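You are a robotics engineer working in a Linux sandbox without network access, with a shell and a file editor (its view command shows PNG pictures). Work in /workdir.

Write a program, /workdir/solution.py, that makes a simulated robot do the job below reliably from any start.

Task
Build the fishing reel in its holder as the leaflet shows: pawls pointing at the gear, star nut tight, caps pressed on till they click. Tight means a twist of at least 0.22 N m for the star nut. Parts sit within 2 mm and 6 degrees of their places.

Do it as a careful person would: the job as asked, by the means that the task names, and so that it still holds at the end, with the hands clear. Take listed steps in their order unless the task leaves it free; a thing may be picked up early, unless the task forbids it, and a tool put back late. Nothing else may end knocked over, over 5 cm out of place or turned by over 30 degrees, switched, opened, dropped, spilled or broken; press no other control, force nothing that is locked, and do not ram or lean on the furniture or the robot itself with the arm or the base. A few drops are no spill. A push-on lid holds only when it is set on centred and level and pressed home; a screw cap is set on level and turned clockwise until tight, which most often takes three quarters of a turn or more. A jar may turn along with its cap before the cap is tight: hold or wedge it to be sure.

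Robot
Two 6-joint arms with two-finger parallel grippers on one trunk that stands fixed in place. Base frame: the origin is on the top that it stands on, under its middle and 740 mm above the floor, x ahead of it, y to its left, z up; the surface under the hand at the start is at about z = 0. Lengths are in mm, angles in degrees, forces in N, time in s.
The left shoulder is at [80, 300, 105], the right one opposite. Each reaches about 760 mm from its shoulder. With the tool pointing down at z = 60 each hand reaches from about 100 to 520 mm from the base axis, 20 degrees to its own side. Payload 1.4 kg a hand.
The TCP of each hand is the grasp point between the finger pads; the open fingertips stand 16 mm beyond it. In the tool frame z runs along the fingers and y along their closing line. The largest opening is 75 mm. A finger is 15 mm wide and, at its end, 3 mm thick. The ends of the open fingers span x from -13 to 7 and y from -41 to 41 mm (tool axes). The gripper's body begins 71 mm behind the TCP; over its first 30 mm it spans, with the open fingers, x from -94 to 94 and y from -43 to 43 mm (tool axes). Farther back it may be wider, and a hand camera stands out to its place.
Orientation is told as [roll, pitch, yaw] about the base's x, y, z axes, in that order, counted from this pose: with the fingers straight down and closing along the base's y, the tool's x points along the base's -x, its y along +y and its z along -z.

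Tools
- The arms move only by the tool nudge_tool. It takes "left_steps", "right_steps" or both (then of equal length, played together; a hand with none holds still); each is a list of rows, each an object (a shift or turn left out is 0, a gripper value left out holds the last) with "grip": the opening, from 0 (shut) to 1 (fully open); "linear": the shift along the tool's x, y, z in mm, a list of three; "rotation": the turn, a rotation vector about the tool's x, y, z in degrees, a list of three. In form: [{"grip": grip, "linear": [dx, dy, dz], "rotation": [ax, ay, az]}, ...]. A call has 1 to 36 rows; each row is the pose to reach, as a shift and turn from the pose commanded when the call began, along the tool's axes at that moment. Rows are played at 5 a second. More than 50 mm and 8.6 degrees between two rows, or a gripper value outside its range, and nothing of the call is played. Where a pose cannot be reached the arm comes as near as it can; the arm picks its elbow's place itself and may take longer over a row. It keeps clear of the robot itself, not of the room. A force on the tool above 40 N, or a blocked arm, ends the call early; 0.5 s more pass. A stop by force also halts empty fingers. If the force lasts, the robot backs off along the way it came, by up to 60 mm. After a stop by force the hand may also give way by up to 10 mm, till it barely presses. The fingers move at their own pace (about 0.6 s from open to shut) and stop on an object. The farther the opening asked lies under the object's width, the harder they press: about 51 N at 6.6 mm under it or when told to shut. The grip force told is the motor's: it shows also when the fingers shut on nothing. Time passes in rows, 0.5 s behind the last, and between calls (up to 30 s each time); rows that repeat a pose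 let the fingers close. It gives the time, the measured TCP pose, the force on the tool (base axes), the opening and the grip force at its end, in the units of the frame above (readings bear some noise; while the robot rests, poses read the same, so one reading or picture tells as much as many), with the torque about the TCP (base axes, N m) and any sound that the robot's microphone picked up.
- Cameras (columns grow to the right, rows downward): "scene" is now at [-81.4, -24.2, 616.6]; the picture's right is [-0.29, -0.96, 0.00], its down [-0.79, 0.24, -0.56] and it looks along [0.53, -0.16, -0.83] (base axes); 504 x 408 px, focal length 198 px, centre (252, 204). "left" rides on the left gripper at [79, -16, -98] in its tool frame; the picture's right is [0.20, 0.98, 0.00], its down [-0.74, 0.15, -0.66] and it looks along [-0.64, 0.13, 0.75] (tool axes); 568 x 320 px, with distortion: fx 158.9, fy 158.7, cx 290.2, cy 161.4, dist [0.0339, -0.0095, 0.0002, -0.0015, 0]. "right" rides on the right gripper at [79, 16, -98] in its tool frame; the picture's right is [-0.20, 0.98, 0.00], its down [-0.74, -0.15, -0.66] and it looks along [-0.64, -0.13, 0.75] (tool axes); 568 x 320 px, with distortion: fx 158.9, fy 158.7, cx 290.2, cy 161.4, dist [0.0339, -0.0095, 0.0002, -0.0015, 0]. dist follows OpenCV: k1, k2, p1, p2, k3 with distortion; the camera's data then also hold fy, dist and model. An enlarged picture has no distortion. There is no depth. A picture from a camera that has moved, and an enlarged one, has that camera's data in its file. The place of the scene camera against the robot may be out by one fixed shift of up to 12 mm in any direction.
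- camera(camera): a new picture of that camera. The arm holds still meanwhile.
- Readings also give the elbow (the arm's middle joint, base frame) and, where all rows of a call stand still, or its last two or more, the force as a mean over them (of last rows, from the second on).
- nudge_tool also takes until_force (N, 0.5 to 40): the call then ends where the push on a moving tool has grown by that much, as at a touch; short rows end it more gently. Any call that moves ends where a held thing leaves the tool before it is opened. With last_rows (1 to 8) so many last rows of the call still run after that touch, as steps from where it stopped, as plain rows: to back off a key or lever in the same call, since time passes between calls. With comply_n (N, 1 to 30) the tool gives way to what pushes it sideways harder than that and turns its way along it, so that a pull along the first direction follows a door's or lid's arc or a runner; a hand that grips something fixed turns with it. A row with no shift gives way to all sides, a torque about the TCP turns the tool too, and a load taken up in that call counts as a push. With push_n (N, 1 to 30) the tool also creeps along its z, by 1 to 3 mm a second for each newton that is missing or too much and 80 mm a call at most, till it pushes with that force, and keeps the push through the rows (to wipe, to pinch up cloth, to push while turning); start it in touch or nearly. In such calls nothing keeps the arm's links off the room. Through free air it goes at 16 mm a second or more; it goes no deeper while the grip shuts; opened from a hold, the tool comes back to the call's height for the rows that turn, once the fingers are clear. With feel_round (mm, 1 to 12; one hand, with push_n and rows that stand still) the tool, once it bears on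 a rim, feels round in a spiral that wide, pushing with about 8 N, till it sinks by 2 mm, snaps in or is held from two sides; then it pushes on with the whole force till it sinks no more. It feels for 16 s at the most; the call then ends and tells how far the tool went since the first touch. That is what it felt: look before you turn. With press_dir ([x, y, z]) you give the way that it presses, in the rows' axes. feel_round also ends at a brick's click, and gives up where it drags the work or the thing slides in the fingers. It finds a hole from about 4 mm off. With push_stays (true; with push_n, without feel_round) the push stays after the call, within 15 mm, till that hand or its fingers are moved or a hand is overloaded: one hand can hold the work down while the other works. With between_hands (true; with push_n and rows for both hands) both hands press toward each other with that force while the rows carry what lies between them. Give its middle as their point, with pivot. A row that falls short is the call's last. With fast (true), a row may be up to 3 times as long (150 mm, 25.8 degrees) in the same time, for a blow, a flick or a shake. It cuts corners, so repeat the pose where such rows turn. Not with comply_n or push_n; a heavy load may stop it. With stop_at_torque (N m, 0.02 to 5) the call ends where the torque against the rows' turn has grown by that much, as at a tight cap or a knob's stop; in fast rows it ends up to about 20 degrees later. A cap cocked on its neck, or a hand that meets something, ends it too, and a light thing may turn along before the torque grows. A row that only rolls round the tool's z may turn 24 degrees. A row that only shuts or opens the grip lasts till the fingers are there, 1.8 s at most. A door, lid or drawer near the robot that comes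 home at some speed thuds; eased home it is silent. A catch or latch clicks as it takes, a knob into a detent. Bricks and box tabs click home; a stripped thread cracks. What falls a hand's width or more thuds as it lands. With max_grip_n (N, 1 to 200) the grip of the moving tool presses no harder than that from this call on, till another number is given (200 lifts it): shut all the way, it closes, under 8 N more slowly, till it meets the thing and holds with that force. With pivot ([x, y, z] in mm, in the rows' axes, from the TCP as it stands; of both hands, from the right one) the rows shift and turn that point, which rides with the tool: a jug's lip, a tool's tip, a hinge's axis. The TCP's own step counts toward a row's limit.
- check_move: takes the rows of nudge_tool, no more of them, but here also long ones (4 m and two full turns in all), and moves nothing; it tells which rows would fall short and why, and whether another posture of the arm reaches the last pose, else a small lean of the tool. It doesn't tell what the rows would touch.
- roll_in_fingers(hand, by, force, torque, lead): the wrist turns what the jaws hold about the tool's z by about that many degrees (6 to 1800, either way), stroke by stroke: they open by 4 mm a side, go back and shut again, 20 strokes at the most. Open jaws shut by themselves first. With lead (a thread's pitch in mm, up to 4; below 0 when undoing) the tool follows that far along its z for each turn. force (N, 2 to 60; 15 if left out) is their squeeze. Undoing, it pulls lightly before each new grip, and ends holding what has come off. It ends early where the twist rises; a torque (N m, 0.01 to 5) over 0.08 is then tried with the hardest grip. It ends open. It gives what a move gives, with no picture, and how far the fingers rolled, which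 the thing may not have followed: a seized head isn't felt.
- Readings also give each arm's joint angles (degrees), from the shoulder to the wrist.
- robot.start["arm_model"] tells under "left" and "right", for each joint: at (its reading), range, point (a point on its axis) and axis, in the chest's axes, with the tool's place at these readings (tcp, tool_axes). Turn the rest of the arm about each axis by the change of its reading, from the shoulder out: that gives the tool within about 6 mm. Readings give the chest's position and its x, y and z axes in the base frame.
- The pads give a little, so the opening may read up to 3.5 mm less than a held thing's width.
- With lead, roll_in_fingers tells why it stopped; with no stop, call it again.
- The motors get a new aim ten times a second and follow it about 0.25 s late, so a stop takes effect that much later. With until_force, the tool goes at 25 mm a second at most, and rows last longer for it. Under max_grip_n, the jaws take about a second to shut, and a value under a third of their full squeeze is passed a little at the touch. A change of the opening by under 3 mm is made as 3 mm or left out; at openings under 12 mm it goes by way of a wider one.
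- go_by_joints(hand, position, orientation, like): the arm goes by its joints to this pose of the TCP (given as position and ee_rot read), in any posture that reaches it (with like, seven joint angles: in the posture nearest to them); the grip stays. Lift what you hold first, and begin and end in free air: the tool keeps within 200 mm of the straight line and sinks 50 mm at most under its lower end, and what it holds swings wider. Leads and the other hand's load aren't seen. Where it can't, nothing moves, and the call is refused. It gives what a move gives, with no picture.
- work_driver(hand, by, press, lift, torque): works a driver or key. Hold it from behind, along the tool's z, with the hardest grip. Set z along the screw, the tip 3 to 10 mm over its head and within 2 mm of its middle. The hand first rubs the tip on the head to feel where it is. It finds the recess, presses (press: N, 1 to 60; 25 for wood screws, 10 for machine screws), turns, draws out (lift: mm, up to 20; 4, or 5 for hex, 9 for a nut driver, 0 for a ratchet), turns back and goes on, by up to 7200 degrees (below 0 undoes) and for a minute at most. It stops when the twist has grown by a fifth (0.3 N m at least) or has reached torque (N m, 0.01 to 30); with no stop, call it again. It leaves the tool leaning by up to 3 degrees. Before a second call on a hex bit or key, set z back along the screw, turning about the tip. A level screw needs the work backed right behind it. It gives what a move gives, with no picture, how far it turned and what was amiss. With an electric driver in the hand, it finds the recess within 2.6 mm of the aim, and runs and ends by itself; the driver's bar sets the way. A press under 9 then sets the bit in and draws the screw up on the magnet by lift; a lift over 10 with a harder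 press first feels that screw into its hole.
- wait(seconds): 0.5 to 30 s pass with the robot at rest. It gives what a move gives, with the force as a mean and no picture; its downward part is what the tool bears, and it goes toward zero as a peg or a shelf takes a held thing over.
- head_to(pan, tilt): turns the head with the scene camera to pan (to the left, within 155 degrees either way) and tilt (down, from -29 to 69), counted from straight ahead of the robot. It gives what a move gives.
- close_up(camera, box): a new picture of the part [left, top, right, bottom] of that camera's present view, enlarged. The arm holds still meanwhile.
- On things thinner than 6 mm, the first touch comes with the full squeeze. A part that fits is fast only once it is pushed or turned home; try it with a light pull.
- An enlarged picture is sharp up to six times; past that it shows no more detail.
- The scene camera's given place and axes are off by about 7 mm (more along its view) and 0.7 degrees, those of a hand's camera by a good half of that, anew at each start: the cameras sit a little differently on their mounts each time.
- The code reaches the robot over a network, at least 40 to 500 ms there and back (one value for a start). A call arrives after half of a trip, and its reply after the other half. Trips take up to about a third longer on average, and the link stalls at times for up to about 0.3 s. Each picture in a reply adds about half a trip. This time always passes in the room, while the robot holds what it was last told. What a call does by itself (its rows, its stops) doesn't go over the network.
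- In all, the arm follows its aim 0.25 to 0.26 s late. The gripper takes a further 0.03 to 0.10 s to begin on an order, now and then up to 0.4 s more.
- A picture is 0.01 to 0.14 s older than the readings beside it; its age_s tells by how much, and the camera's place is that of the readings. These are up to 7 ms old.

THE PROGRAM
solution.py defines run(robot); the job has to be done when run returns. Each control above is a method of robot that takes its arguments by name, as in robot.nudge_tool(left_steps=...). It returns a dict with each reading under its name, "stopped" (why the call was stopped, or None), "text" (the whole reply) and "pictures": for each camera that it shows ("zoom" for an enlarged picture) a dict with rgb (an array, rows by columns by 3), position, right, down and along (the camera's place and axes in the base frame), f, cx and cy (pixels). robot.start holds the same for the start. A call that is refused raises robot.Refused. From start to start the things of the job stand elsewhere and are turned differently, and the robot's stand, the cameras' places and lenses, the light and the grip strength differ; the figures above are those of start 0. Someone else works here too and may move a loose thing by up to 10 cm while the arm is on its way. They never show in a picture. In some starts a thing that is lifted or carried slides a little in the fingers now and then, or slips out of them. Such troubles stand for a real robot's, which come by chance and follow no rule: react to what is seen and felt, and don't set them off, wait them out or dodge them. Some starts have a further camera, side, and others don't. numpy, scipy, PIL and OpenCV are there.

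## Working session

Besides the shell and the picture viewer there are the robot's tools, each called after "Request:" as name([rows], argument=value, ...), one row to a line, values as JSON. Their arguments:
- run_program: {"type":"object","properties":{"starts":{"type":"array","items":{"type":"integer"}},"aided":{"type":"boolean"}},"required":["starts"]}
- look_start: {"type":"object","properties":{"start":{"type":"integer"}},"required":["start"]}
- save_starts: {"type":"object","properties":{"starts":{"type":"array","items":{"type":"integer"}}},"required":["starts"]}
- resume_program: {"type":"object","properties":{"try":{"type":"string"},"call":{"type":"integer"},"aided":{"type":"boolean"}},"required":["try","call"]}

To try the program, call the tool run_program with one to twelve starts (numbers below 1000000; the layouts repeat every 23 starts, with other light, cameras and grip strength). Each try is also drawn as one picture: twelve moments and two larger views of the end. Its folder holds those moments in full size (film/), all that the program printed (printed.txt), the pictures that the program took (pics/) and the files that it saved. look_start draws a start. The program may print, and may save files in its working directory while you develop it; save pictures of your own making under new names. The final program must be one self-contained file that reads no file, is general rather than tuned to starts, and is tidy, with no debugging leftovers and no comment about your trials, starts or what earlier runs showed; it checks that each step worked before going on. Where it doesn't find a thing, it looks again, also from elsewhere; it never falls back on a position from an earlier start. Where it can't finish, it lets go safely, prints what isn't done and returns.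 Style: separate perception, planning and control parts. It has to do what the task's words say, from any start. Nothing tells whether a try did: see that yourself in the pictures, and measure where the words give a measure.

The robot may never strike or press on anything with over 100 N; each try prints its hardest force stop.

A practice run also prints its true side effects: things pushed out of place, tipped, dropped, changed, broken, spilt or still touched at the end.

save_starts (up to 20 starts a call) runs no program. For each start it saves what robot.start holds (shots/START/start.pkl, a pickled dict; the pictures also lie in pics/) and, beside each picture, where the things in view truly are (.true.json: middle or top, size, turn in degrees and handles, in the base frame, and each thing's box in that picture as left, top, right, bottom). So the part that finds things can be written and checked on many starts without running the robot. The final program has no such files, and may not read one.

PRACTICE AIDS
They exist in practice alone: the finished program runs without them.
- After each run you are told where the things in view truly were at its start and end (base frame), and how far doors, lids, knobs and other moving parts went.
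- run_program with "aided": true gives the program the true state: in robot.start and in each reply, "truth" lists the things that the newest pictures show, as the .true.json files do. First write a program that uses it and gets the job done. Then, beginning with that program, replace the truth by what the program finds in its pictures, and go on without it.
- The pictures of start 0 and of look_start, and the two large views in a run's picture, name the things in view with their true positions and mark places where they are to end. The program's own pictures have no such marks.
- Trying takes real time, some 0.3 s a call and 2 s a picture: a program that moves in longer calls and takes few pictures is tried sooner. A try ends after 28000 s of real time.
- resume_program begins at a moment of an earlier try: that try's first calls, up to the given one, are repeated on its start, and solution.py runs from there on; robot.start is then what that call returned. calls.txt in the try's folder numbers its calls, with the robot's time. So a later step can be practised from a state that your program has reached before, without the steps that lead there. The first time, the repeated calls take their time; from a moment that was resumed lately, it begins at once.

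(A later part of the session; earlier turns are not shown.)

```bash
cd /workdir && cat exp/drop.py && cat dev/trace.py && cat mk.sh res.py dev/resume.py
```

```text
_NM={'pawl':'check pawl','gear':'ratchet gear','bearing':'ball bearing','spool':'line spool','sleeve':'spacer sleeve','handle':'reel handle','back plate':'reel back plate'}
def _tr(r,kind):
    tr=r.get('truth') or [];tr=tr['things'] if isinstance(tr,dict) else tr
    return [t for t in tr if t['name']==_NM.get(kind.name,kind.name)]
def _drop(b,R,arm,k):
    h=b.scene.one(HOLDER);kind=arm.load.kind;place=h.pose.raised(HOLDER_TOP+SPINDLE_TOP+15)
    st=settings_of(b.room(arm),kind,arm.grasp,place,5,0,turns=ALL_WAYS)
    goal=arm.posture.nearest_joints(place@Pose(R=rot_z(st.turn))@arm.grasp.part.inverse())[0] if st else arm.linkage.station(0,250,150,20)
    P=[];of=arm.follow;arm.follow=lambda path,*a,**kw:(P.append(path),True)[1]
    try: b.travel(arm,goal)
    finally: del arm.follow
    path=P[0];k=min(k,len(path)-2);thing=arm.load;at=(arm.posture.tool_at(path[k])@arm.grasp.part).p;w=arm.grasp.hold.width;arm.load=None
    on=R.nudge_tool
    def nt(**kw):
        rows=kw[arm.side+'_steps'];rows[min(k,len(rows)-1)]['grip']=min(1,(w+8)/75);return on(**kw)
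    R.nudge_tool=nt
    try: arm.follow(path[:k+2])
    finally: del R.nudge_tool
    R.wait(seconds=2);b.scene.things.remove(thing);arm.slide(arm.tool.raised(15),free=False)
    seen=_tr(R.camera(camera=arm.side),kind)+_tr(R.camera(camera='scene'),kind)
    seen=[t for t in seen if all(norm(flat(o.pose.p-t['centre']))>25 for o in b.scene.all_of(kind)) and all(norm(np.array(t['centre'])-p)>8 for p in _D)]
    if not seen:
        b.park(arm);seen=[t for pan in(-30,30) for t in _tr((R.head_to(pan=pan,tilt=57) if b.has_head else 0,R.camera(camera='scene'))[1],kind)]
        seen=[t for t in seen if all(norm(flat(o.pose.p-t['centre']))>25 for o in b.scene.all_of(kind)) and all(norm(np.array(t['centre'])-p)>8 for p in _D)]
    if not seen: return T('DROP',kind.name,'from',at,'LOST')
    t=min(seen,key=lambda t:norm(flat(at-t['centre'])));c=np.array(t['centre'],float);_D.append(c)
    T('DROP',kind.name,'row',k,'from',at,'to',c,'dist',int(norm(flat(c-at))),'tilt',t.get('tilt',0),'holder',h.pose.inverse()(c)[:2].astype(int),t)
    for reach in(170,70): b.glance(flat(c),reach)
    t2=[x for x in _tr(R.camera(camera=arm.side),kind) if norm(np.array(x['centre'])-c)<60];T('REST',t2)
    _L.append(dict(kind=kind.name,truth=(t2 or [t])[0],n=_N[0],at=at));pickle.dump(_L,open('drops.pkl','wb'))
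    b.scene.things=[o for o in b.scene.things if not(o.state==LOOSE and norm(flat(o.pose.p-c))<20 and o.kind in SMALL_KINDS)]
    ob=Thing(Kind('dropped',Shape([Lathe([(20,0),(20,25)],rings=[(20,0,1)])]),'steel'),Pose(flat(c)+max(c[2]-15,0)*UP));ob.state=FITTED;b.scene.things.append(ob)
_D=[];_L=[]
def run(robot):
    R=_Robot(robot);b=Builder(R);rng=np.random.default_rng(int(abs(robot.start['left_position'][0])*100))
    try:
        b.start();b.find_holder()
        for kind in [HANDLE,HANDLE_CAP,PAWL,SLEEVE,SPINDLE_CAP,GUARD,BEARING,NUT,PRESSURE_PLATE,GEAR,WASHER,HANDLE,HANDLE_CAP,PAWL,BEARING,SPOOL,PLATE]:
            try:
                ts=[t for t in b.scene.loose(kind) if t.merit>.4 and all(norm(flat(t.pose.p-c))>25 for c in _D) and min(a.linkage.reach_to(t.pose.p) for a in b.arms)<640]
                if not ts: continue
                arm=b.handiest_arm(ts[0]);t=b.confirm(arm,ts[0]);g=first_grasp(b.room(arm),t)
                if not g: continue
                b.pick(arm,t,g);_drop(b,R,arm,int(rng.integers(3,9)))
            except Trouble as e:
                T('trouble',e)
                for a in b.arms:
                    if a.load: a.load=None;a.open(60)
    except Exception: print(traceback.format_exc()[-700:])
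    pickle.dump(_TR,open('truth.pkl','wb'))
# ---- dev tracing ----
import pickle,time,os,traceback
np.set_printoptions(precision=1,suppress=True,linewidth=200)
_T=open('trace.txt','w');_N=[0];_B=[None];_RT=[0]
def T(*a): _T.write(f'{_RT[0]:6.1f} '+' '.join(f'{x:.2f}' if isinstance(x,float) else str(x) for x in a)+'\n');_T.flush()
def _pack(v): return dict(png=cv2.imencode('.jpg',v.rgb[:,:,::-1],[1,96,cv2.IMWRITE_JPEG_SAMPLING_FACTOR,cv2.IMWRITE_JPEG_SAMPLING_FACTOR_444])[1],filled=cv2.imencode('.png',v.filled.astype('u1'))[1],f=v.f,centre=v.centre,pose=(v.pose.p,v.pose.R))
def _shot(tag,view,items,**kw):
    _N[0]+=1;os.makedirs('dbg',exist_ok=True)
    e=_pack(view);e.update(tag=tag,t=_RT[0],items=[(k.name,p.p,p.R) for k,p in items],**kw);pickle.dump(e,open(f'dbg/{_N[0]:04d}.pkl','wb'));return f'#{_N[0]}'
def _things(sc): return [(t.kind.name,t.pose.p,t.pose.R,t.state,t.merit) for t in sc.things]
def _wrap(cls,name):
    def deco(f):
        old=getattr(cls,name);setattr(cls,name,lambda *a,**k:f(old,*a,**k));return f
    return deco
@_wrap(Posture,'note')
def _(old,s,r): _RT[0]=r['t'];old(s,r)
@_wrap(Arm,'note')
def _(old,s,r):
    old(s,r);x=r['text']
    for l in x.split('\n'):
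        if not(l.startswith(('left_','right_','chest','head ','t:','left joints allow','right joints allow')) or not l.strip()): T('  TEXT',l[:260])
    if r['stopped']: T('  STOPPED',r['stopped'])
@_wrap(HandEye,'follow')
def _(old,s,view,thing,others=(),*a,**k):
    t0=s.posture.tool;p0=thing.pose;L=[];g=globals();lo=g['locate']
    g['locate']=lambda *a,**k:(L.append(lo(*a,**k)),L[-1])[1]
    try: f=old(s,view,thing,others,*a,**k)
    finally: g['locate']=lo
    t1=s.posture.tool
    n=_shot('follow',view,[(thing.kind,t0.inverse()@L[0].pose)],gap=s.posture.gap,tool=(t1.p,t1.R),read=s.posture.read,side=s.posture.linkage.side,things=_things(_B[0].scene))
    T('  follow',n,thing.kind.name,'ok' if f else 'FAIL',*(['ASTRAY'] if k.get('astray') else []),L[0].score,int(L[0].count),'tool',t1.p-t0.p,rotation_vector(t1.R@t0.R.T),'thing',(thing.pose.p-p0.p)[:2],round(wrap(thing.pose.yaw-p0.yaw),1));return f
_H=[None]
@_wrap(HandEye,'held')
def _(old,s,view,kind,exp,shift,*a):
    f=old(s,view,kind,exp,shift,*a)
    if shift is not SLIDING[0]: _H[0]=f;return f
    g=_H[0];w=f.score>max(g.score+.12,.3);b=f if w else g;n=_shot('held',view,[(kind,b.pose)],gap=s.posture.gap)
    T('  held',n,kind.name,b.score,'gap',s.posture.gap,'d',b.pose.p-exp.p,rotation_vector(b.pose.R@exp.R.T),'SLID from' if w else 'wide',(g if w else f).score);return f
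@_wrap(HandEye,'calibrate')
def _(old,s): r=old(s);T('calib',r,s.mount.p);return r
@_wrap(HandEye,'look_round')
def _(old,s,sc,*a,**k):
    V=[];ov=s.view;s.view=lambda *a:(V.append(ov(*a)),V[-1])[1]
    try: r=old(s,sc,*a,**k)
    finally: del s.view
    t=s.posture.tool;n=V[0] and _shot('round',V[0],[(x.kind,t.inverse()@x.pose) for x in r],gap=s.posture.gap,tool=(t.p,t.R))
    T(' round',n,[f'{x.kind.name} {x.merit:.2f} {x.pose.p[:2]}' for x in r],'err',s.posture.errors);return r
@_wrap(Scene,'survey')
def _(old,s,v):
    t=time.process_time();old(s,v);n=_shot('survey',v,[],qs={a.side:a.posture.read for a in _B[0].arms});T('survey',n,time.process_time()-t,len(s.things))
@_wrap(Bench,'survey')
def _(old,s): old(s);T('scene',[f'{x.kind.name[:9]} {x.merit:.2f} {x.pose.p[:2].astype(int)}' for x in s.scene.things])
@_wrap(Bench,'__init__')
def _(old,s,r): _B[0]=s;old(s,r)
@_wrap(Bench,'pick')
def _(old,s,arm,t,g): T('PICK',arm.side,t.kind.name,t.pose.p,'r',int(arm.linkage.reach_to(t.pose.p)),'way',int(wrap(g.way+t.pose.yaw-arm.linkage.direction_to(t.pose.p))),'lean',g.lean,'spare',g.spare);return old(s,arm,t,g)
@_wrap(Builder,'best_plan')
def _(old,s,t,seat,*a):
    r=old(s,t,seat,*a)
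    if t in s.scene.things: T(' plan',t.kind.name,r and (r[0].side,round(float(r[1]),1),r[2].lean))
    return r
@_wrap(Bench,'set_down')
def _(old,s,arm,p,*a): T('SET_DOWN',arm.side,p.p);return old(s,arm,p,*a)
@_wrap(Arm,'slide')
def _(old,s,tool,*a,**k):
    d=tool.p-s.tool.p;r=old(s,tool,*a,**k);P=(0,0,16)
    T('   slide',d,'miss',s.tool(P)-tool(P),round(s.tool.turn_to(tool),1),'F',np.array(s.reply[s.side+'_force']),*(['load z',s.load.pose.p[2]] if s.load else ['tip z',lowest_point(hand_shape(20),s.tool)[2]]),*(['push',s.push] if s.push else []));return r
@_wrap(Arm,'travel')
def _(old,s,st,*a,**k): T(' travel',s.side,[s.posture.tool_at(q).p.astype(int).tolist() for q in st]);return old(s,st,*a,**k)
@_wrap(HandEye,'seated')
def _(old,s,kind,place,rise,others):
    V=[];ov=s.view;s.view=lambda *a:(V.append(ov(*a)),V[-1])[1];L=[];g=globals();lo=g['refine'];g['refine']=lambda *a,**k:(L.append(lo(*a,**k)),L[-1])[1]
    try: b=old(s,kind,place,rise,others)
    finally: del s.view;g['refine']=lo
    t=s.posture.tool;n=V[0] and _shot('measure',V[0],[(kind,t.inverse()@b.pose)],gap=s.posture.gap,tool=(t.p,t.R),things=_things(_B[0].scene));r=place.inverse()@b.pose
    T(' MEASURE',n,kind.name,b.score,int(b.count),r.p,round(r.yaw,1),round(r.tilt,1),'rival',max([f.score for f in L if abs(f.pose.p[2]-b.pose.p[2])>2 and f.count>.3*b.count]+[0.]));return b
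@_wrap(Builder,'straighten')
def _(old,s,arm,seat,a): T('TURN',a);return old(s,arm,seat,a)
@_wrap(Bench,'in_the_way')
def _(old,s,arm,t): r=old(s,arm,t);T('DRAG blocker of',t.kind.name,r and r.kind.name);return r
_ps=plan_stroke
def plan_stroke(room,t,*a):
    r=_ps(room,t,*a);T('DRAG',t.kind.name,'r',int(room.posture.linkage.reach_to(t.pose.p)),r and ('lean',int(angle_between(r.tool.axis,-UP)),'q',room.posture.nearest_joints(r.poses(t)[0])[0].astype(int),'style',r.style,'len',int(norm(r.shift))));return r
_bl=best_lie
def best_lie(v,t,o):
    k,f=_bl(v,t,o);n=_shot('lie',v,[(k,f.pose)],was=(t.kind.name,t.pose.p),others=_things(_B[0].scene),bl=[(p.p,p.R) for _,p in v.blockers],truth=_LT[0]);T('LIE',n,t.kind.name,'->',k.name,f.score,f.pose.p,int(f.pose.yaw),'slant',int(angle_between(v.pose.p-f.pose.p,UP)));return k,f
@_wrap(Bench,'stand_up')
def _(old,s,arm,t,*a): T('STAND_UP',t.kind.name);r=old(s,arm,t,*a);T('STOOD',r,getattr(t.kind,'angle',0));return r
for _k in FALLEN_KINDS[1:]: _k.name+=f' {_k.angle}'+'b'*(_k.turn<0)
_LT=[None]
@_wrap(Builder,'press_home')
def _(old,s,*a): T('PRESS');return old(s,*a)
@_wrap(Arm,'swing')
def _(old,s,t,ab,an,*a,**k):
    r=old(s,t,ab,an,*a,**k)
    if s.load: T('  swing',an,'z',s.load.pose.p[2],'xy',(s.load.pose.p-ab)[:2],'ft',s.twist,'gap',s.gap)
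    return r
@_wrap(Posture,'felt')
def _(old,s,p,h): T('  felt',p[2]-h);old(s,p,h)
@_wrap(Arm,'close')
def _(old,s,f): old(s,f);T('  closed',s.gap,s.reply[s.side+'_finger_force'])
@_wrap(Builder,'fit')
def _(old,s,seat):
    if seat not in s.fitted: pickle.dump(_state(s),open(f'state{SEATS.index(seat)}.pkl','wb'))
    T('==== FIT',SEATS.index(seat),seat.kind.name,'call',s.robot.n,'cpu',int(time.process_time()));return old(s,seat)
def _state(s):
    return dict(things=[(t.kind.name,t.pose.p,t.pose.R,t.state,{k.name:v for k,v in t.merits.items()},t.unsure) for t in s.scene.things],maps=(s.scene.bare,s.scene.foreign,s.scene.searched),n=s.robot.n,
      arms=[(a.aim,a.trail,a.posture.errors,a.posture.covariance,a.eye.mount.p,a.eye.mount.R) for a in s.arms])
_TR={}
def _truth(tr):
    for t in (tr['things'] if isinstance(tr,dict) else tr):
        key=t['name'];v=(tuple(t.get('centre',t.get('top',()))),t.get('yaw'),*(['tilt',t['tilt']] if t.get('tilt') else []))
        if key not in _TR: _TR[key]=[];_TR.setdefault('first',T('TRUTH0',t) or 1)
        if v not in _TR[key]:
            if _RT[0]>0: T('      TRUTH',key,*v)
            _TR[key].append(v)
class _Robot:
    def __init__(s,r): s._r=r;s.n=0;s.start=r.start;s.Refused=r.Refused
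    def __getattr__(s,k):
        f=getattr(s._r,k)
        def g(**kw):
            s.n+=1;r=f(**kw)
            if r.get('truth'): _truth(r['truth']);_LT[0]=r['truth']
            return r
        return g
_print=print
def print(*a): T('PRINT',*a);_print(f'{_RT[0]:.0f}',*a)
_run=run
_RESUME=None
def _resume(robot,k,st):
    r=robot.wait(seconds=0.5);r['pictures']={n:robot.camera(camera=n)['pictures'][n] for n in('scene','left','right')}
    robot.start=r;robot.n+=st['n'];b=Builder(robot);K={k.name:k for k in [*globals().values(),*FALLEN_KINDS] if isinstance(k,Kind)}
    for nm,p,R,state,m,u in st['things']:
        t=Thing(K[nm],Pose(p,R),{K[a]:v for a,v in m.items()},u);t.state=state;t.turned=state==LOOSE or k in(11,12) and nm=='spool';b.scene.things.append(t)
    b.fitted={seat:min(b.scene.all_of(seat.kind,FITTED),key=lambda t:norm(t.pose.p-b.seat_pose(seat).p)) for seat in SEATS[:k]}
    b.scene.bare,b.scene.foreign,b.scene.searched=st['maps'];b.scene.map_clutter()
    for a,x in zip(b.arms,st['arms']):
        a.aim,a.trail,a.posture.errors,a.posture.covariance=x[:4];a.eye.mount=Pose(*x[4:6])
    _hook(b,k,st)
def _hook(b,k,st):
    try:
        b.fitter=b.arms[1]
        for seat in STEPS[STEPS.index(SEATS[k]):]: b.fit(seat)
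    except Stuck as e: print('not done:',e)
    b.finish()
def run(robot):
    try: _resume(_Robot(robot),*_RESUME) if _RESUME else _run(_Robot(robot))
    except Exception: print(traceback.format_exc()[-900:])
    T('END cpu',time.process_time())
#!/bin/bash
# mk.sh [exp files...] : build solution.py from src + extras
cd /workdir; cat src/*.py "$@" > solution.py; python3 -c "compile(open('solution.py').read(),'s','exec')"; wc -l solution.py
import sys,glob,pickle,base64,zlib,os
run,k=sys.argv[1],int(sys.argv[2]);d=glob.glob(f'runs/{run}*')[0];b=open(f'{d}/state{k}.pkl','rb').read()
open('dev/resume.py','w').write(f"import base64,zlib\n_RESUME=({k},pickle.loads(zlib.decompress(base64.b64decode({base64.b64encode(zlib.compress(b))!r}))))\n")
os.system('./mk.sh dev/trace.py dev/resume.py '+' '.join(sys.argv[3:]));print('try',d.split('/')[-1],'call',pickle.loads(b)['n'])
import base64,zlib
_RESUME=(9,pickle.loads(zlib.decompress(base64.b64decode(b'eJzt3XlcFdUeAPB7RTBSey5pZZlYpoQ+NLM0t7lipnlLA5eepikCeVUEYnHJNMxAUSqXSy5pmaaWW6a4ZOqgaCBqkmnk8lwRccWlXCr1AXcG7tw758zvzJyZO/rm/PGe957l9z2/c2YFPiVWTPupidlUUsba/VN94m1DogbH2fvb/f1TK0VGhL4TGRFvT60dlTA8ZnTggLDo2IjA4QmR8UNCY2NDR9tTqwyIjQiLjoqLj00Ii7fPsKd6l7a0p1aKCnc0mWG3mpLsHc2D7BPtIXZ/q9nqlWS3VUr1Do8fHRNR0qXCO63sKZMctV6p5rb2bt26db1bXEr/x2qKtw9K6fhoVqUr70/f9qHlhbiIQf0H9skwccVeXG3zsfmWRLFVLoth9Uq222qmdOwy/8UDXS9XOcPa69693aZ5AVPWz/GZ5etN2HKZKYmT+kBcfGhUeHGG7GPtNq/OzKWRl9rv8loX19lSzdEuviSHtujI8IhYu4gqqdT06NlDF/fXrjXC0sRaeG3O0XALdC7/OmD9pse2Anb10HYL1o0rn8t6x2e2ClcPmYvtyeIp1O/M5E/6sUVi2+txnZmDs0vKnJIpPDgoNGyYX0xkaHwEZhozv7+Rea3RCMuEi8GH5+3jp9HcIjWNX9vGvPhsfgH7uPfgtM79yqdR1/GZ5etBS+LzzpD4+IjwkgVp1pk51fWhQ71zE4tnc7l8QSqPDI2zRcT6xUbExWOm47+gZeEnJ2ItL/3H3ORU9qsZ0FVZPrp959zAi8yESt9d+73DoTL2R47PDF8PXhWLrWKqT1xYaGRobPHxYavZ8YHCC+aX/5h1irEnF0cv3m0mp8kVH5PD/BwzxEzu+/rs0foNRlheiwj06V625UIk12rBw09NbdTiOJP9eP63T8w6XzY57jPD14Mm1654cj1tIcLVqTg4IpRc/pKkvHGrgwVH5/7OjPjC3PqflPL0c59Zvh4qL5bGhI6MtNu6l6xIvZ5NBn7ktc2xIrYwx5ep3zfbtLp+vuPL1EqDiidWcq5wVH64Zf+FwxW+4yofcVo2v+govyHxcdz+LG3ss4N9NzIki2v8UExxVVxCbAR/SJa2aXtl5N2WYb9ybXziIiMiRvB1bWp87h32TTpXV3LaivWLSuBHP7zps2rWqzl8T1vxOS2S78lmVfj04vgMru7ByCFREX6DE0Jjw7l637Ql4yaZ1zvqE5xX0jYVvYjeLWdMe/ufBMvt1s28Vn2YyG9gyWPrxDObHt2w5wB7pfuU2ldrXSrbftxn5jhXD1nEVO/I6Oi4iOIzhb/tXcdkVsTNqNKkarZwFVe2C3jTK5OboW2U48vKm6uxP+3bzH2Z6PjyzoTJq7IL+U3wkePLuMAb73d8lm85yfHlxjm9x6dO2cR9mer4slv3Wg39CrdyX051fLko+Z0GwV5n+PzymSrJ7yjSg6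SD5EHy8YNN5k9ZXsAkd/338aX28lMx95nl68EHCZ/Z62/cZarmHRBmlimq5J/XarcwszVGPJK2wa9QmNlP37y2O4LZJ8xswwa/pfdee0KY2Q9OFL7dIyhTmNmrL4fNWrDnF34TOza4X1hoDLeJE7YkZJ06mCHM/LTY9MAuG7aL7exUdOZ7f7AsuPHEEZaQ38dmL9zVKwO6sx8sbLH27t0i5tUmK7cXWTuUZZj7zPL1oMx/5ZT5JT22f5/XfL8w8/s3Rv232ys/CzMfuXpRs7TFfMv3HV8WHA23rR+wTbgcD/x7gV9s9wzhcrz2S4Bvwzo5wuUoWmwb6/1slnA5zhx9+ovVbU8L0708ddO2l5rsFNvoR9HpblVn1QcBez+0XIqt+0viO335XpLpnvNtyc1kEXO3b4/smjO3beH7cZ/b8/XwdHNJHPPNtCVHJvI79ajjy9pZ1Ts8Zz1XNrfyu0Pc3F44tttrx6Dxlmes4xb0zH0bPLc+/5lYaj9/+Pzg6ze8y+bAfWb5euK5DX84Ye4Yv2zh3HZUqLW1TbTo3N5Fz21bWMG3XdaNtHTskLhu49nBlj27S0pLyRPUX0U5W9+1FLC+Tdvmt7pbfiLiPrN8PWhuzieoF4r+GbW7y1nhYfL7wVduBgXsEB4mizePK5h5eKvwiOg/8FJ8wL9+ER4RCSfCEr5Z9YvwiKi8q8PMp8duEx4Rj9unftdwba7IuSbVOy4mOjqS+IYoSPpcv+xPr+rrjzBJTW8faDT7QlnKuM8MXw9N5dC+xc+Nxbfc/W6f7Dx/teCmrnjuSP6FCb3XplcItZhWrAipmREK3uXTT9bbEzCsiDn0mHfP3Fezy5jcZ5avh+9ybicU5a6M/cC8U7gTsnas7PR69B7hTujS+Ej7+A+2Ck+YeYET/LK6bBBuj2PL0qZ9M/Qnl+1xsKlfWhWXO4O5T0ywbF9xUrg99vbP6+ezYIfwhGnvu6ZF7qZskQMvtXJczJDySxwy9W33L4k8cynUsv9QwMr/XrRlQFM/eu7t0hPIyvBmD3298feykyf3uT1fD089l+X88L3DDnydIcxIxcpLM7/pt87x5dDpxZvM8f3f789+YFKHArETz0foOQ+Perl+0NInLCNenHq62sRh4Dm/2O21vSVzurXgTruAc23KjhbuM8PXE2+3d9uOf27jmDzhdjtwbO3DLQpyhNvtizrX4w74HRburEdtLb8f2eRn4c4K73c2Ks9yWpjHzsvWnc99fRvhiXr+sZk1/54Wb+mVcqTXqX2h4BN1xqvTvkzZU8DUeOSrbn3iyk/I3GeGrwfly/lEveGx80mhVU8K8zU5rPHFjtO3CvMV0S2z2elhPwvzteH2l8/0v7NTmK/qK/eyL3/lcusyKm3+a/b0LcIj8T17fpfqz+8Ruykkvh1/QzKJ5rzbTXPTChjrrvdGDF5WnizuM8vXEyexmvdnS55a47K/rk5IH3nkwGlhvqb/eue7T25mC/O1rvGcjbuf2idMTbWlk5s2WMEfvNzdQa3gyNV9Ht0vPHNd2doz+Yfb34klMZHw9VKG9CuLvU80bLW88DzToEPIo/O6Hyvbidxnhq8nTmLHN79Y2WbMduFO7NHgXOa6h3KFmW27rEb2lyO2CDO7Knd8Vtb4c8LMHt47wdYgaq1wJ3r55LYZOcrlaXFa1PK2V7/aIMzsrErZWb81zXbPbERqxeGhMXEiF4MC6+fFiaqWWmHQc86vXd8Xe+0aFDQFnyVhMVMvbkPi49+LNPoySZrwCzMS5xGaGflJZRstGn2ZG00s5D1BM+mN5pw2hEwHNE8eoSgaX4NaUR3QdLWg3GGpQxqXMfR1wJMLytOwNg/QTBwNd43yNE2XWRP9Wg80t5OuSfRo9RDNbS1RudWeJvq1HmiuNx+iafMoTfMzLoRmAlyoPEUTX0Md0XR3DRXE1inN9dnKoAFpqA8q2WTStEiby5BomWvaNM8ajibkqG8joYmTVLOR0zSz0aRRtpHS8I10TKNqk7Ggyp+sZLWSptG4BQG2IqZJ3VmCaKBW5DSpdyAgGqSVDJrJjN9yEBnAJotmkjgaQDTpGcik4Y8GEE1yBrJpEnAATWoGcmkKbNBmsmlScv3SMFGhM1CNho4KnYF6NFRU8AxUpCGigqegAxqqnR5o4g0laIqw4jLEezJNaQiZ+IjkNCU2IppIa5NUL7k0gukjbBI0s9SPzchl4FtQSRpmLJiM+9mbpMzNpg7NdUjnOMAJgWjkMpPz+Nw3JmQMlE0NmuiAkKy5bAQ8zeRoIlfmeHYSfg/urAHNpQLcGz2QM06uzCw8Z0NoJnEajau7WTig+z0teATprCmiuY4JfKuiW5rJnUZDRoVmUoeGt4HfquiX5jgv0IWJ3dzIoQkuu7RsrjCXh3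X4OE6HKiUazkZGo72e2M1G9ipKfZogawSj0F9PsQcQroKQBrtXUUZzeg9JTqMHw9n4fwDCmanQRJ6rxW3c/4Pimcv2mhKZW28xWrkJFpCnKYCBabzQdfvphyZYYWmaIpnI3EA06Scr8nt/sWHk0CRtpI9L4qNA3xwTLCiVa4AsGmBYSjS35yalOaOUN5dYEiRYzijSxN5uyFpH52Eo0czCT4po/GWNCs1p11KglY9Kw1Z+U2Z2fVshT0aVxh1WZufHNI/T3J5U6NBoyNwfomjQZDAANio0Ypt4AD3QUAHo20hpyABAGpFNhkwJjexpj1gm1glMI3lVJEOmiAa3yZGJDE9AA7+YlCWTRcPtBxESydLjaRicSfh0LGFzensjR+Y+uATN/SqLDUVCEw0n0cSlKbENRkMHlEsD2Mpyh2uLCShNQ1ZL2SCpw0WUpplR1RIhBa+nSWQiBwK6IGql0iG521DHHgENQ8bbJAtsYBk0XHDgczRsWKo2+OVMNRpCgEHLsaGjE9scvRTYgDScWtyGJINtIH/p9B2toTaUWIENHZq/YINsCDASBrmOoiKXtZSoFjaC0oA2wHlGqgGxzCS+V0B+0Jtet1rnQeXYYDS3kVyqnRohO+Fp0jbQqqNe3rjsBwKauM21DX+2xMdwqnNqLfVkhKVJ2vivpEIIaIhCQBO3ibaR3jNokWyam001GtnbGLBN+mmYNk3UJkqTShqEJiNtZuwud48gT+Z05ZVtw0ZFzBwi488spDTMXgIkDSYzE/6s1tWGj4sbA5g2GTT0/Z4bTPx2DGiD01xtGJrTN/Jt8tKGeoh1k7mMTyAjPLsJbRItTK7tnJMBs8mjIdItRjMLq1yvZjiavCXF/bzK9QtnC99RzbSJ2sRpghM1AY1ou7nPRvTm3+0L50yYUVXK8kZKw4WC0WRcrsq/EIsmFl58KBXThsiESHA5MkU2VygmCOihVIFNEQ13fCinYW3wQGCZnMcEERs0FNwlhyZ6JBCFVIPmfkukMxr2TtJjNJe0lV/v9UJzPthUSpgMmiBt3D8R4+JiqkdzuRWHBSIvhDThHaLJsd/0ISu/zzeXraYuDtByG9/XSagjGvfBFexBmtP9rPMI+Cia0kzu51/KNhk0nuTan7JMFs2E6E4QVH0akiwVUy2Z2MsXEhuooUyZwpsjSDu5MvRrNlrnN/kyNI2OTYFMZZsiGYam3KZMpqZNqQxHU2ZTLFPNRkFmcn3pQcdGR4Z64azEhh3TozanZyHFNCxbhgy7g+kVOTKKaaNpUx8k16apjMimsUyd97Ya2zwgU/MpQHWbx1xSNo/CMDZPu0qKXl0lRa+ukqJbmAn9LkIPRa+ukqJXl1GMYhSjGMUoRjGKUYxiFKMYxShGMYpRjGIUo+CKPd4+yOZj87Wakuy2yhPtIXZ/q9laYP082T60XQWTKSUoaIroTwNER8P9tIVakQypY5qavzdm0P6faICQOqZp9ncvBk0jmojNoMmhaWGDRdRv1jyzogZNPZpHNtv9R9NAdh/QZP4xjkEzaMiQerLdQzTo6cOg6dTmTgPefXhCpmca7AFBxzTVbaI02mmTNw2NaDL/lAhsU0KTYSOhAV7FYfrRotFNG+lUNKdR+xMsijQZW0BzGq0/D6NnkzEbPA3wgxcZMXRMo/S3a/cUTV4UeRPC/5UFpSiQOd9HNPcx5MSATVoxTc5mA45MSKOSNuispfpJpYUaTbqrBM1tAHo0yb7u7YlsSmhSnRXSlG1nUppEcJo0bG/RxnRpGBm2O4BmwvZQSMP0F2+qIQ38qlGUJuwOnzaMRvrzHUx/6jTwT+yQ46lHA779QdNQNRRooIdedHLK6oBzJqJBnt48RQM8Ijm1AdtoyAA31LhDka9VhyZ5++VBmtR9hKABor9aNImLNYRGaIPT8FdE/DWJqzdo+Op7i0Zs0y9Ntuy+o5Hc6WpJk37m0oRGYUVly+4zGtmKyqZJNdAxDbiiKshk08DvizSmuafNIzRY2ijQAD3vIRryYVmfNNe0oWWeoZkxfchpkJ6g0c2C/6wSRqYDGvhFlOq0UpvzB/CLKLo0VNp0ShNcEDxIQ53aBP/UD03qTYdWNOQVgR5N1ikXFYGyTS5Nftrkn3PVp0FtsmnwhsI+CmwKaNI2vo3KNDlpK2ujOU3iBtL5GqFjmhwbQTwCG1/t1IKYRpIKGTSJ7tRo8MbgWHqhEdpUpYFGoEMjPZxhs1OLhjtooENQocm6kMJtkg1VpqFt0u1o0sB38yIjQdpg2yObOf0fyAZqRULDNEMfprC1gk1AHg3TBBKSlObaAdJK5jCiNIK0gVrJwpPTgDaivIECqZQ2vA02BC2a1IDOb3OAgcht0FHL68po6JMLHVrZ05zUoOWVZTSzLBph2oR5wY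7ooDl/UI1WvmtgQ1J4VyKXJmdEajSETcmIZDSitJmd/gPseqMpGo+YBj+sQaOR2mQNhWyIl9GkwS+70qMRnDTUoOGHoksjvEBK0chwmtGwI8qhgW+M3SvMov8ksKlIc35dJCBTokGfdMRo5TbAfOnQYJuN/2xWjYZMm9hzids3zuuqCU3wAIyg4ULQoqHSJpIj569wMdSkmVE0s1gn9WgIm1l8/US6aExz7YyPAXk+lEUD2CRiyLocaEQTPz4o0KTvKeGBwDLtaGLHBw2a5LscgoiepynXAmlSt+JiNeiYWtCw46Kr6NJkPHnrlYYNSVcm26ag4/1AkxVC0ZzUppnxJxI6NBnjmwyajAAm3ubu1QEN6aVLk3G5QsTULw3WV1Ub4mkM2FfltJF2kE9T5Xb2/qdpZ7uvaJrZ7i+aVjb90uTItLDJc2lAkw1T2abEpSZNoUs1GwWXOjQ6MPo2ai7KNJoumjbaLmo0FWBUbOq4lNNUcym0qepSQlMbJtemgUsWTRsXuU07FyFNUxiBTWsXlOYBF8jmIZc0zXMwvM2jLgzN066SoleXCfWCWx9Fry4T/teaPF306jKV/QqdLoteXUYxilGMYhSjGMUoRjGKUe7fYo+3D0obZ3d8sPnYfK2mJLut8kR7iN3farYWWD9Ptg9tV8FkSgkKmuJZKr2CebEkq7gNadDuL5pIRMwnD9M8lTSD9v9HU/h3RWrSdJw1g2bQDJpB+z+lUZfBaBCwh2g6zto9TtPxYWDQUMH1S9M4bfcOTYFMzzQVfnecGo2yjSqNro0ujfYv3dOk0bTRplG0yaBJNCIPSo8mSYcEhbWiTQP+aqpHaJJRwa3o0ySiAmegDg0fFT4DNWjYqPAZqEID/r6xR2iYqPBmKtHQQT1PA/6itkdoqKjwGahHE49KMAMVadBfcNcxDdVODzSxhnqhif8BgT5o7k3VpYnJkDHwNHVkJuD0tae5RpWcivo04aCgGBrR3IaExCCiyfWKjAiZvgY0sQFBK0OyoPRoJtCmUZmGGhC0n0VpMhB4mduIoCCeocG2rno0iR0CHcGE3hgUZLKH1ICmxKYCjc6tjPo0BbbyoWjBVHilTkXlNB49GhWU84C6pykcV1WaooGpy9xvpBWNREtVNiAdG20ZRZvqNIXXBKrFlVb+Pp5gDML2cmllT3xkNMUy0Ms8HdOINx39tdQZTezpRDGNTtEzDfq+XXsa/L9J5QGa2BsEXdKQMs8vqJ5oLjKkztMy58c0PdCcwrq/WDZoaJtQoF+arg4DcYy2NEQAHdDgPzXU2oYMAKKpaUOPD1GpacPMHUhTy4ZbFtBaqmaT2DI4k/M1QlWZDJo672ZFIpPQRJqoKCPabWL1KsoIaOL16skQP9WF0+jZcBGhNMAIVGRwmhlVrRpNZGQErezEpooNRgNe4T1iI6XRwSmhmdx/9KqyDUrjqsCjcGNpYRNEgtrI8qmIRjRD8ntOKjRw9olooJMmDRu5DPazJ+U29NgKbdJJcb+/ErmnI6bJuWuTamMSHo+4FSGwIVoImuFGKf2nSXBAYrsptglb4eqdaGaXfnJowJtVqRZuNNdXX4QogM1l+ni662iyZWI2iTaYoSQKKc3dpiOatE1wj6Ehzd0m0gQAU4cmuc1hg0vRFNswQaXHoW0r74PsDhpYmqbQJo8m/phAk4a6S6ZFU2ZDtgANS90m3QU8qvY2t0HNov9UwSaDhtqemqdNhGZ2+QcYpwHNLFqh+ZK6DYmJI0kjfyAloeHC0KZJ2FyHVEajmjbhkPgoABpNG0kQCI3YJpMmfnxolDZ4IKCM/EiQKSsLBYXRO0ih0eAyGZcrJTSiQk7DvmoRjKsxDXuTC6QB1TJoYg/IouNqTRNNG1l4GI1cJr7b8CEAECo08d2GjaAhze3Sgwwv4aZNQzxy4sfXkIYSu49vlrmosmhODyQSNqfGGtHK3vS5kyE0mFQRTXq/mcpW3zWmWjL0yxdxmkhQ1WQSr9kAUVWTKbpxAzRTIsPcilOgKZLhnmCk8waxq0LT/BZSM5tymcxnUi1kKtmoyKTcepVpeY+miU0jmXa3QRrY+F76s2kikmXTWEZg01ym0htILW0ekan5FKCyzYMuvM3DMKTN0ypH0aurpOjVVVJ0CzO5/nRNX0WvLqMYxShGMYpRjGIUoxjFKEYxilGMYhSjGMUoRjEK7WKPtw+aaE81R9lff7hCasXQ2OFx9v52f3+bj83Xakqy2ypPtIfY/a1mq0/xh5opHZvdan2t5pxnX8rIezjvobs3G1k+rhrYosH5Xpb8nxZ1ntcj2JKwZVqA76IzzJi38t7Ysa2ipSSC+2gVrD7JpeMNrHTohzWfbt7D/rNscuv4OUXsXguzeGrYYTbqoe+a3ig6zgamBNVNmX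CcTbXMWpX52EF2SGKTYwMa7mG65D7yccDVQ0xQ8t4Gc2vnM3fWL3wg96P9zIH1Y79oHrGb+eihE9WSsg4y4vF9HbPpMqz1it1VWi9kf2iZsWH8W9vZzuZ1vp0CMtldeSfXLQ66yeTsG9Trtz232LiQl7tEH/e2NFt5pI7v038yPcZVnbF6lLelxdHLi56bd5xFRLH6ls4yaFIFk+mF5wY2tA6axVw8W6taq+gY5taqoqc+HdaUvXS73cS4+THsxy3HZexql8BGNO97MPmsnbm6dFpMH/sattflW7sG/fUjm9a76jMbg9OYfK7/1q4t3vQ3L2DaLGi0/OlNqWxWZv9RC+9OZcek+Uf3zOnFtriZvTE3bQhTPauW35rMDDb97Uljx438molKnDZ9qjfLXOHiP8v1r/VBzAt3bmxgMiM/DgkNXMvuP7h67AJbP+axL05V+LtiD6ZezOijba7NZx4ctuP1D3+Yzd5YtfvJDhG/MV9z/v1c/Ayu/63gpic+NW9mtr6z5lPbBz3YnqtyFlf9ezi79/zBqI/HZDHeJ3O/PDbqW3bXf/sFr2h/hP2Km38+5w8+5IjPcv0b/5j59MzFacxnPqN7nRyVwppvPLOk+ok0tt2e1B11Bi5jL35+Pb2wzkC2J5e/atz8p3P+U1z88Vz/n/869M/JX1czEZb0ocle6Wy/RzZN83p+M5vx15DrU379jCng8l+Dy98/0Y75H+b8AVz8oVz/R3ya9+my+U9m6SsBy66//T3T4tsqffocP8laufXbzuX/zlBH/gpPOOb/KucfyMX/iut/K2JOoX3nFcb/dI3EiEKWmcCt/yhu/f7k8p/D5e82N/81nL8RF/9WvqN/UNJLLc/+UAFxQHo5DohH//PCiT5nR/W0/Lj2YvKmSf/OSNh6MO/vnD4ZiF5WL8dh3MXeKXXGhVY5zHvX8pKqzznD7i5KnPvSzHx2Xt3kOh1Cipg+lSxnO2/JZEbuazb4eIetzMt3r6dPP+DPLhzzec4q39PszOCmoVlPFJYervF2zPlnz+7iUqVPRv2xB076Tq+RcW7gqgtbwnpbOiUzSyZ3CLZMOR+84cmkw8ydtz7d9qf/bsTxX37+mTO7pOxk8xbGtHsw7xQbUtz7fPDv7POl5Vc2yTEe+2y/0vFYrj3DtWe49gzXnuHaM1x7ifPPqMKFaUd2ZrFXG/wYENp9Etus3c4X32g2kz32yWc+u179lW3d/vbVhJDLjH8X697T86taLHExzfp+NYoZG5bkNfBi7YxKexrfbOJ7HhXF+fxTr0bYtREbWOaV2bNmjqtXlz07vOOd823bsp/NO/tT4IzJbOKA/turrx7A9omuffUJ+wamzuTK3Tq9O5bteSM4Ze7Ik2zfTlPPN205mnmb6/9H5r7evwQWr2TQ5TvvfxTObjh2ZGCVbZvZes3/aH271QgmZ8y+95bv6MX8sqV+565Xik/g351ZsW1HGrt42NdLU2+eYK5w8fn+Fz+Jmnc3dwcTfjlkw6I3M9kaPyx7/5s/E5hug18/knhxHBN27trjf9dfyjzc6GwWc3g669/ww2GvrTvNzOf8G7n4fP+Ri0Z2bNvqMtP0VOrgysEzmfpPNmKv7Mxhtg21zFq0ztfSYe/+PeEnNrGWaXl1Dx++xX7Bzb8u56/Dxe/O9Q+Ma7G4+TO7mae7jnrnsRfsbPCM3554JfknZnugd9Uzv59kU7fs/DinYx7bl8vfKm7+nTn/Y1z8AVz/LVWXmO7MLWB6V0j/V/NLG5na606u+rblGfbca3HR34/+ge3H5Z/PXzQ3/xzOn8jFP8T1/3pewIX1R5+3LN7baU+LNfvZTScvVHnlpxoZ/PpN5fJfh8tfc27+6Zz/cS7+Z1z/5YULpgauqWc5Mrvwj6Jzl5kB3Prz68fn/2Uufync/Is4Px//INc/slL99O43npI4/zTvur7esk69LDsmv9Vkcs/nLc29wsdfOCZ9/klKf/CPngNzWNPsrB+/XniGrXj8aHLNlHw2fHj1Uw3eKGJ2Da7vV7vpdnZ9288vPvZPBjubPRgS+ucQNv/n7JWtbuazAdXXtb/QmD//RCQE/g8hiwh0'))))
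```

```bash
cd /workdir && cat src/25_parts.py | sed -n 1,217p
```

```text
# ======================================================================================================
# The things of the job, and the hand
# ======================================================================================================

SPINDLE_TOP = 98.0
PAWL_PIN, PAWL_PIN_TOP = 35.0, 16.7
GUARD_PINS, GUARD_PIN_TOP = -68.2, 19.7
HANDLE_PIN, HANDLE_PIN_TOP = 41.2, 57.0
HOLDER_TOP = 18.0
REST_TOP = 15.0
FINGERTIP = 16.0
LEAFLET_TOP = 57.0


def pin(radius, chamfer, z0, z1, at):
    return Lathe([(radius, z0), (radius, z1 - chamfer), (radius - chamfer, z1)],
                 rings=[(radius - chamfer, z1, 1.5), (radius, z1 - chamfer, 0.4)], at=at, weight=1.8)


def bush(radius, height, bevel, bore, mouth, foot=1.0, printed=()):
    """A plain ring with a bevelled rim and a countersunk bore; foot tells how well its lower edge shows."""
    wall = [(radius, 0), (radius, height - bevel), (radius - bevel, height)]
    hole = [(bore, 0), (bore, height - mouth + bore), (mouth, height)]
    rings = [(radius, 0, foot)] + [(r, z, 1.0) for r, z in wall[1:] + hole[1:]] + [(r, height, 1.5) for r in printed]
    return Shape([Lathe(wall, hole, rings)])


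def guide_block(axes, inner, outer, sides, top_inner):
    def level(start, z):
        return [axes @ [r, w, z] for r, w in ((start, sides[0]), (outer, sides[0]), (outer, sides[1]), (start, sides[1]))]
    return [Block(level(inner, HOLDER_TOP), level(inner, 24), show="sides bottom"),
            Block(level(inner, 24), level(top_inner, 30), show="top sides")]


def holder_shape():
    solids = [Block.box(-80, 80, -85, 95, 0, HOLDER_TOP)]
    solids += [Block.box(80 * s, 100 * s, -7, 17, 0, 4, weight=0.3) for s in (-1, 1)]
    for direction in (35, 145, 215, 325):
        solids += guide_block(rot_z(direction), 61.3, 72, (-8, 8), 65)
    for sign in (-1, 1):
        solids += guide_block(np.diag([sign, 1, 1]), 8.7, 20, (65.5, 76.2), 12)
    return Shape(solids)


def plate_shape():
    dish = Lathe([(60, 0), (60, 15.2)], [(56.65, 5.5), (56.65, 15.2)],
                 [(60, 0, 1), (60, 15.2, 1), (56.65, 15.2, 0.6), (56.65, 5.5, 0.3)])
    spindle = Lathe([(6, 5.5), (6, 72.7), (5, 72.7), (5, 97), (4, SPINDLE_TOP)], weight=1.5,
                    rings=[(9.05, 6.8, 1), (5, 72.7, 0.7), (5, 97, 0.5), (4, SPINDLE_TOP, 1.5)])
    pins = [pin(3.0, 1.0, 5.5, PAWL_PIN_TOP, (s * PAWL_PIN, 0)) for s in (-1, 1)]
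    pins += [pin(3.45, 1.35, 4.6, GUARD_PIN_TOP, (s * 18, GUARD_PINS)) for s in (-1, 1)]
    lug, stem = Block.box(-25.7, 25.7, -76.9, -54, 0, 4.6), Block.box(-7, 7, 58, 81, 0, 12.2)
    return Shape([dish, spindle, lug, stem, Bar(-34, 34, 81, 84.6, 0, 15, 1.6, 0.7)] + pins)


def spool_shape():
    body = Lathe([(54, 0), (54, 3), (46, 3), (46, 20.5), (54, 20.5), (54, 23.65), (17.9, 23.65), (17.9, 36)],
                 [(6.4, 0), (6.4, 27.7), (12.5, 27.7), (12.5, 34.8), (13.7, 36)],
                 [(54, 0, 1), (54, 23.65, 1), (17.9, 23.65, 0.5), (17.6, 36, 1.5), (13.7, 36, 1.5),
                  (12.5, 27.7, 0.7), (6.4, 27.7, 1)])
    pins = [pin(3.95, 1.3, 23.65, HANDLE_PIN_TOP, (s * HANDLE_PIN, 0)) for s in (-1, 1)]
    dots = [Lathe([], at=38.24 * heading(a), rings=[(4.85, 23.65, 0.7)]) for a in (45, 90, 135, 225, 270, 315)]
    return Shape([body] + pins + dots, Shape(pins + dots))


def guard_shape():
    legs = [Lathe([(7, 0), (7, 15.6), (4.45, 20.5), (4.45, 32.4)], rings=[(7, 0, 0.5), (7, 15.6, 1)], at=(s * 18, 0))
            for s in (-1, 1)]
    return Shape([Bar(-22.8, 22.8, -5.9, 5.9, 32.3, 41, 1.65, 1.5)] + legs)


def pawl_shape():
    def teardrop(radius, z):
        start = math.degrees(math.acos(radius / 15.2))
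        return [(15.2, 0, z)] + [radius * heading(a) + z * UP for a in np.linspace(start, 360 - start, 15)]
    return Shape([Block(teardrop(7.3, 0), teardrop(7.3, 9), show="top"), Lines(teardrop(7.5, 0), True, 0.4),
                  Lathe([], rings=[(3.83, 9, 1), (3.27, 8.4, 0.6)])])


def gear_shape():
    teeth = np.array([(16.85 if k % 2 else 19.25) * heading(11.25 * k) for k in range(32)])
    return Shape([Lines(teeth + 8.3 * UP, True), Lines(teeth, True, 0.6),
                  Lathe([(16.85, 0), (16.85, 8.3)], [(6.2, 0), (6.2, 8.3)], weight=0),
                  Lathe([(10, 8.3), (10, 9)], [(6.2, 8.3), (6.5, 9)], [(6.5, 9, 1.5), (6.15, 8.5, 1), (10, 9, 0.2)])])


def nut_shape():
    arm = np.array([(9, -4.4, 0), (20.3, -2.35, 0), (22, 0, 0), (20.3, 2.35, 0), (9, 4.4, 0)])
    hub = Lathe([(10.7, 0), (10.7, 11)], [(5.5, 0), (5.5, 11)], [(5.5, 11, 2), (10.7, 11, 0.4), (10.7, 0, 0.5)])
    return Shape([hub] + [Block.prism((arm @ rot_z(60 * k).T)[:, :2], 1.5, 10.5, show="top bottom") for k in range(6)])


def washer_shape(z=0.0):
    rings = [(17, z + 3, 1), (17, z, 0.5), (6.6, z + 3, 1.5), (6.6, z, 0.7)]
    return Shape([Lathe([(17, z), (17, z + 3)], [(6.6, z), (6.6, z + 3)], rings)])


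def cap_shape(radius, bore):
    rings = [(radius, 0, 1), (bore + 1.1, 0, 0.7), (bore, 1.1, 1.5)]
    return Shape([Lathe([(radius, 0), (radius, 13)], [(bore + 1.1, 0), (bore, 1.1), (bore, 8)], rings, rounded=radius / 2)])


def rest_shape():
    return Shape([Block.box(-30, 30, -25, 25, 0, 5), Block.box(-6.8, 6.8, -25, 25, 5, REST_TOP)])


def finger_solids(gap):
    """Both fingers in the tool's frame: wedges with a flat side toward the camera."""
    levels = [(FINGERTIP, -6.2, 6.4, 2.5), (-12.2, -26.2, 7.2, 7.05), (-25, -38, 7.35, 12.3), (-37, -58, 7.5, 17.2),
              (-50, -94, 7.7, 22.5), (-58, -94, 7.8, 25.5)]
    solids = []
    for sign in (-1, 1):
        rings = [[(x, sign * (gap / 2 + y), z) for x, y in ((far, 0), (near, 0), (near, thick), (far, thick))]
                 for z, far, near, thick in levels]
        solids += [Block(a, b, weight=0) for a, b in zip(rings, rings[1:])]
        solids += [Lines([ring[2] for ring in rings[4::-1]] + [rings[0][1]] + [ring[0] for ring in rings[:3]])]
    return solids


@functools.lru_cache(maxsize=64)
def hand_shape(gap):
    rack, body = (max(least, gap / 2 + 26) for least in (36.0, 43.0))
    return Shape(finger_solids(gap) + [Block.box(-95, 9, -rack, rack, -71, -61, weight=0),
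                                       Block.box(-95, 9, -body, body, -104, -71, weight=0)])


def lens_of(sign):
    return 84, -17 * sign, -103


@functools.lru_cache(maxsize=2)
def camera_shape(sign):
    lens = lens_of(sign)
    return Shape([Capsule((-10, 0, -114), lens, 8), Capsule(lens, lens, 21), Capsule((-44, 0, -110), (-44, 0, -140), 30)])


@functools.lru_cache(maxsize=32)
def hand_points(sign, gap):
    return np.concatenate([hand_shape(gap).cloud[::19], hand_shape(gap).corners[-16:], camera_shape(sign).cloud[::2]])


def feet_shape():
    """The mast's foot and the plates that the arms stand on."""
    solids = [Lathe([(50, 0), (50, 40), (44, 40), (44, 58), (31, 58), (31, 105)], rings=[(50, 0, 1)])]
    for side in (-300, 300):
        solids += [Block.box(25, 95, side - 100, side + 100, 0, 0.5, show="top")]
        solids += [Lathe([], at=(x, side + y), rings=[(3, 0, 1.5)]) for x in (40, 80) for y in (-90, -50, 50, 90)]
    return Shape(solids)


def leaflet_shape():
    board = [[(-210, y - 2, z), (210, y - 2, z), (210, y, z), (-210, y, z)] for y, z in ((-94.5, 0), (LEAFLET_TOP, 265))]
    stand = [[(-210, y0, z), (210, y0, z), (210, y1, z), (-210, y1, z)] for y0, y1, z in ((-94, 96, 0), (2, 4, 170))]
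    rim = [board[0][0], board[0][1], board[1][1], board[1][0]]
    return Shape([Block(*board, weight=0), Block(*stand, weight=0), Lines(np.array(rim) - [0, 0.2, 0], True)])


FEET = feet_shape()
MAST = Shape([Capsule((0, 0, 105), (-160, 0, 560), 20)] + [Capsule((60, y, 30), (60, y, 105), 42) for y in (-300, 300)])
HEAD = Shape([Capsule((-125, -50, 600), (-125, 50, 600), 55)])


class Kind:
    """A kind of thing. It looks the same after a turn by its period (0: it is round)."""

    def __init__(self, name, shape, paint, period=0.0, count=1, weight=0.0):
        self.name, self.shape, self.paint = name, shape, paint
        self.period, self.count, self.weight = period, count, weight
        self.upright = self

    def yaws(self, step):
        return np.arange(0, self.period, self.period / math.ceil(self.period / step)) if self.period else [0.0]


class Tipped(Kind):
    """A kind as it is on the table when it is turned about its axis and then tipped toward x by an angle.

    The origin is under the place on its axis where it is best taken.
    """

    def __init__(self, kind, angle, period=360.0, turn=0.0, place=None):
        axes = rot_y(angle) @ rot_z(turn)
        corners = kind.shape.corners @ axes.T
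        origin = (place or kind.shape.height / 2) * axes[0, 2], (corners[:, 1].min() + corners[:, 1].max()) / 2, corners[:, 2].min()
        self.inner = Pose(-np.array(origin), axes)
        super().__init__("tipped " + kind.name, Shape([Placed(kind.shape, self.inner)]), kind.paint, period)
        self.upright, self.angle, self.turn, self.place = kind, angle, turn, place

    def raised_by(self, angle):
        return Tipped(self.upright, self.angle - angle, 360.0, self.turn, self.place)


LEAFLET = Kind("leaflet", leaflet_shape(), "paper", 360)
HOLDER = Kind("holder", holder_shape(), "wood", 360)
PLATE = Kind("back plate", plate_shape(), "black", 360, weight=3.0)
PAWL = Kind("pawl", pawl_shape(), "steel", 360, 2)
GEAR = Kind("gear", gear_shape(), "brass", 22.5)
BEARING = Kind("bearing", bush(12, 8, 0.6, 6.5, 7.5, 0.4, (8.1, 10.33)), "sealed", count=2)
SPOOL = Kind("spool", spool_shape(), "red", 180, weight=1.5)
REST = Kind("washer rest", rest_shape(), "wood", 180)
WASHER = Kind("cork washer", washer_shape(), "wood")
REST_WITH_WASHER = Kind("cork washer on its rest", Shape(REST.shape.solids + washer_shape(REST_TOP).solids), "wood", 180)
PRESSURE_PLATE = Kind("pressure plate", bush(17.15, 8, 0.5, 6.4, 7.4, 0.4), "steel")
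SLEEVE = Kind("sleeve", bush(10, 12, 0.45, 6.4, 7.4), "black")
NUT = Kind("star nut", nut_shape(), "brass", 60)
SPINDLE_CAP = Kind("spindle cap", cap_shape(9.5, 5.1), "red")
HANDLE = Kind("handle", bush(9, 25, 0.4, 4.35, 5.65), "ivory", count=2)
HANDLE_CAP = Kind("handle cap", cap_shape(8, 4.2), "blue", count=2)
GUARD = Kind("line guard", guard_shape(), "steel", 180)
LARGE_KINDS = {HOLDER: 85, PLATE: 60, SPOOL: 54}
SMALL_KINDS = (PAWL, GEAR, BEARING, REST_WITH_WASHER, PRESSURE_PLATE, SLEEVE, NUT, SPINDLE_CAP, HANDLE, HANDLE_CAP, GUARD)
LYING_PAWLS = Tipped(PAWL, 90, turn=-61.3), Tipped(PAWL, 90, turn=61.3)
LYING_GUARD = Tipped(GUARD, 92, turn=90, place=36.6)
LYING_ROUNDS = (*(Tipped(kind, 90, 180) for kind in (BEARING, SLEEVE, HANDLE)), Tipped(SPINDLE_CAP, 90), Tipped(HANDLE_CAP, 90))
UPSIDE_DOWN = Tipped(SPINDLE_CAP, 180, 0), Tipped(HANDLE_CAP, 180, 0)
FALLEN_KINDS = (WASHER, LYING_GUARD, *LYING_PAWLS, *LYING_ROUNDS, *UPSIDE_DOWN)
```

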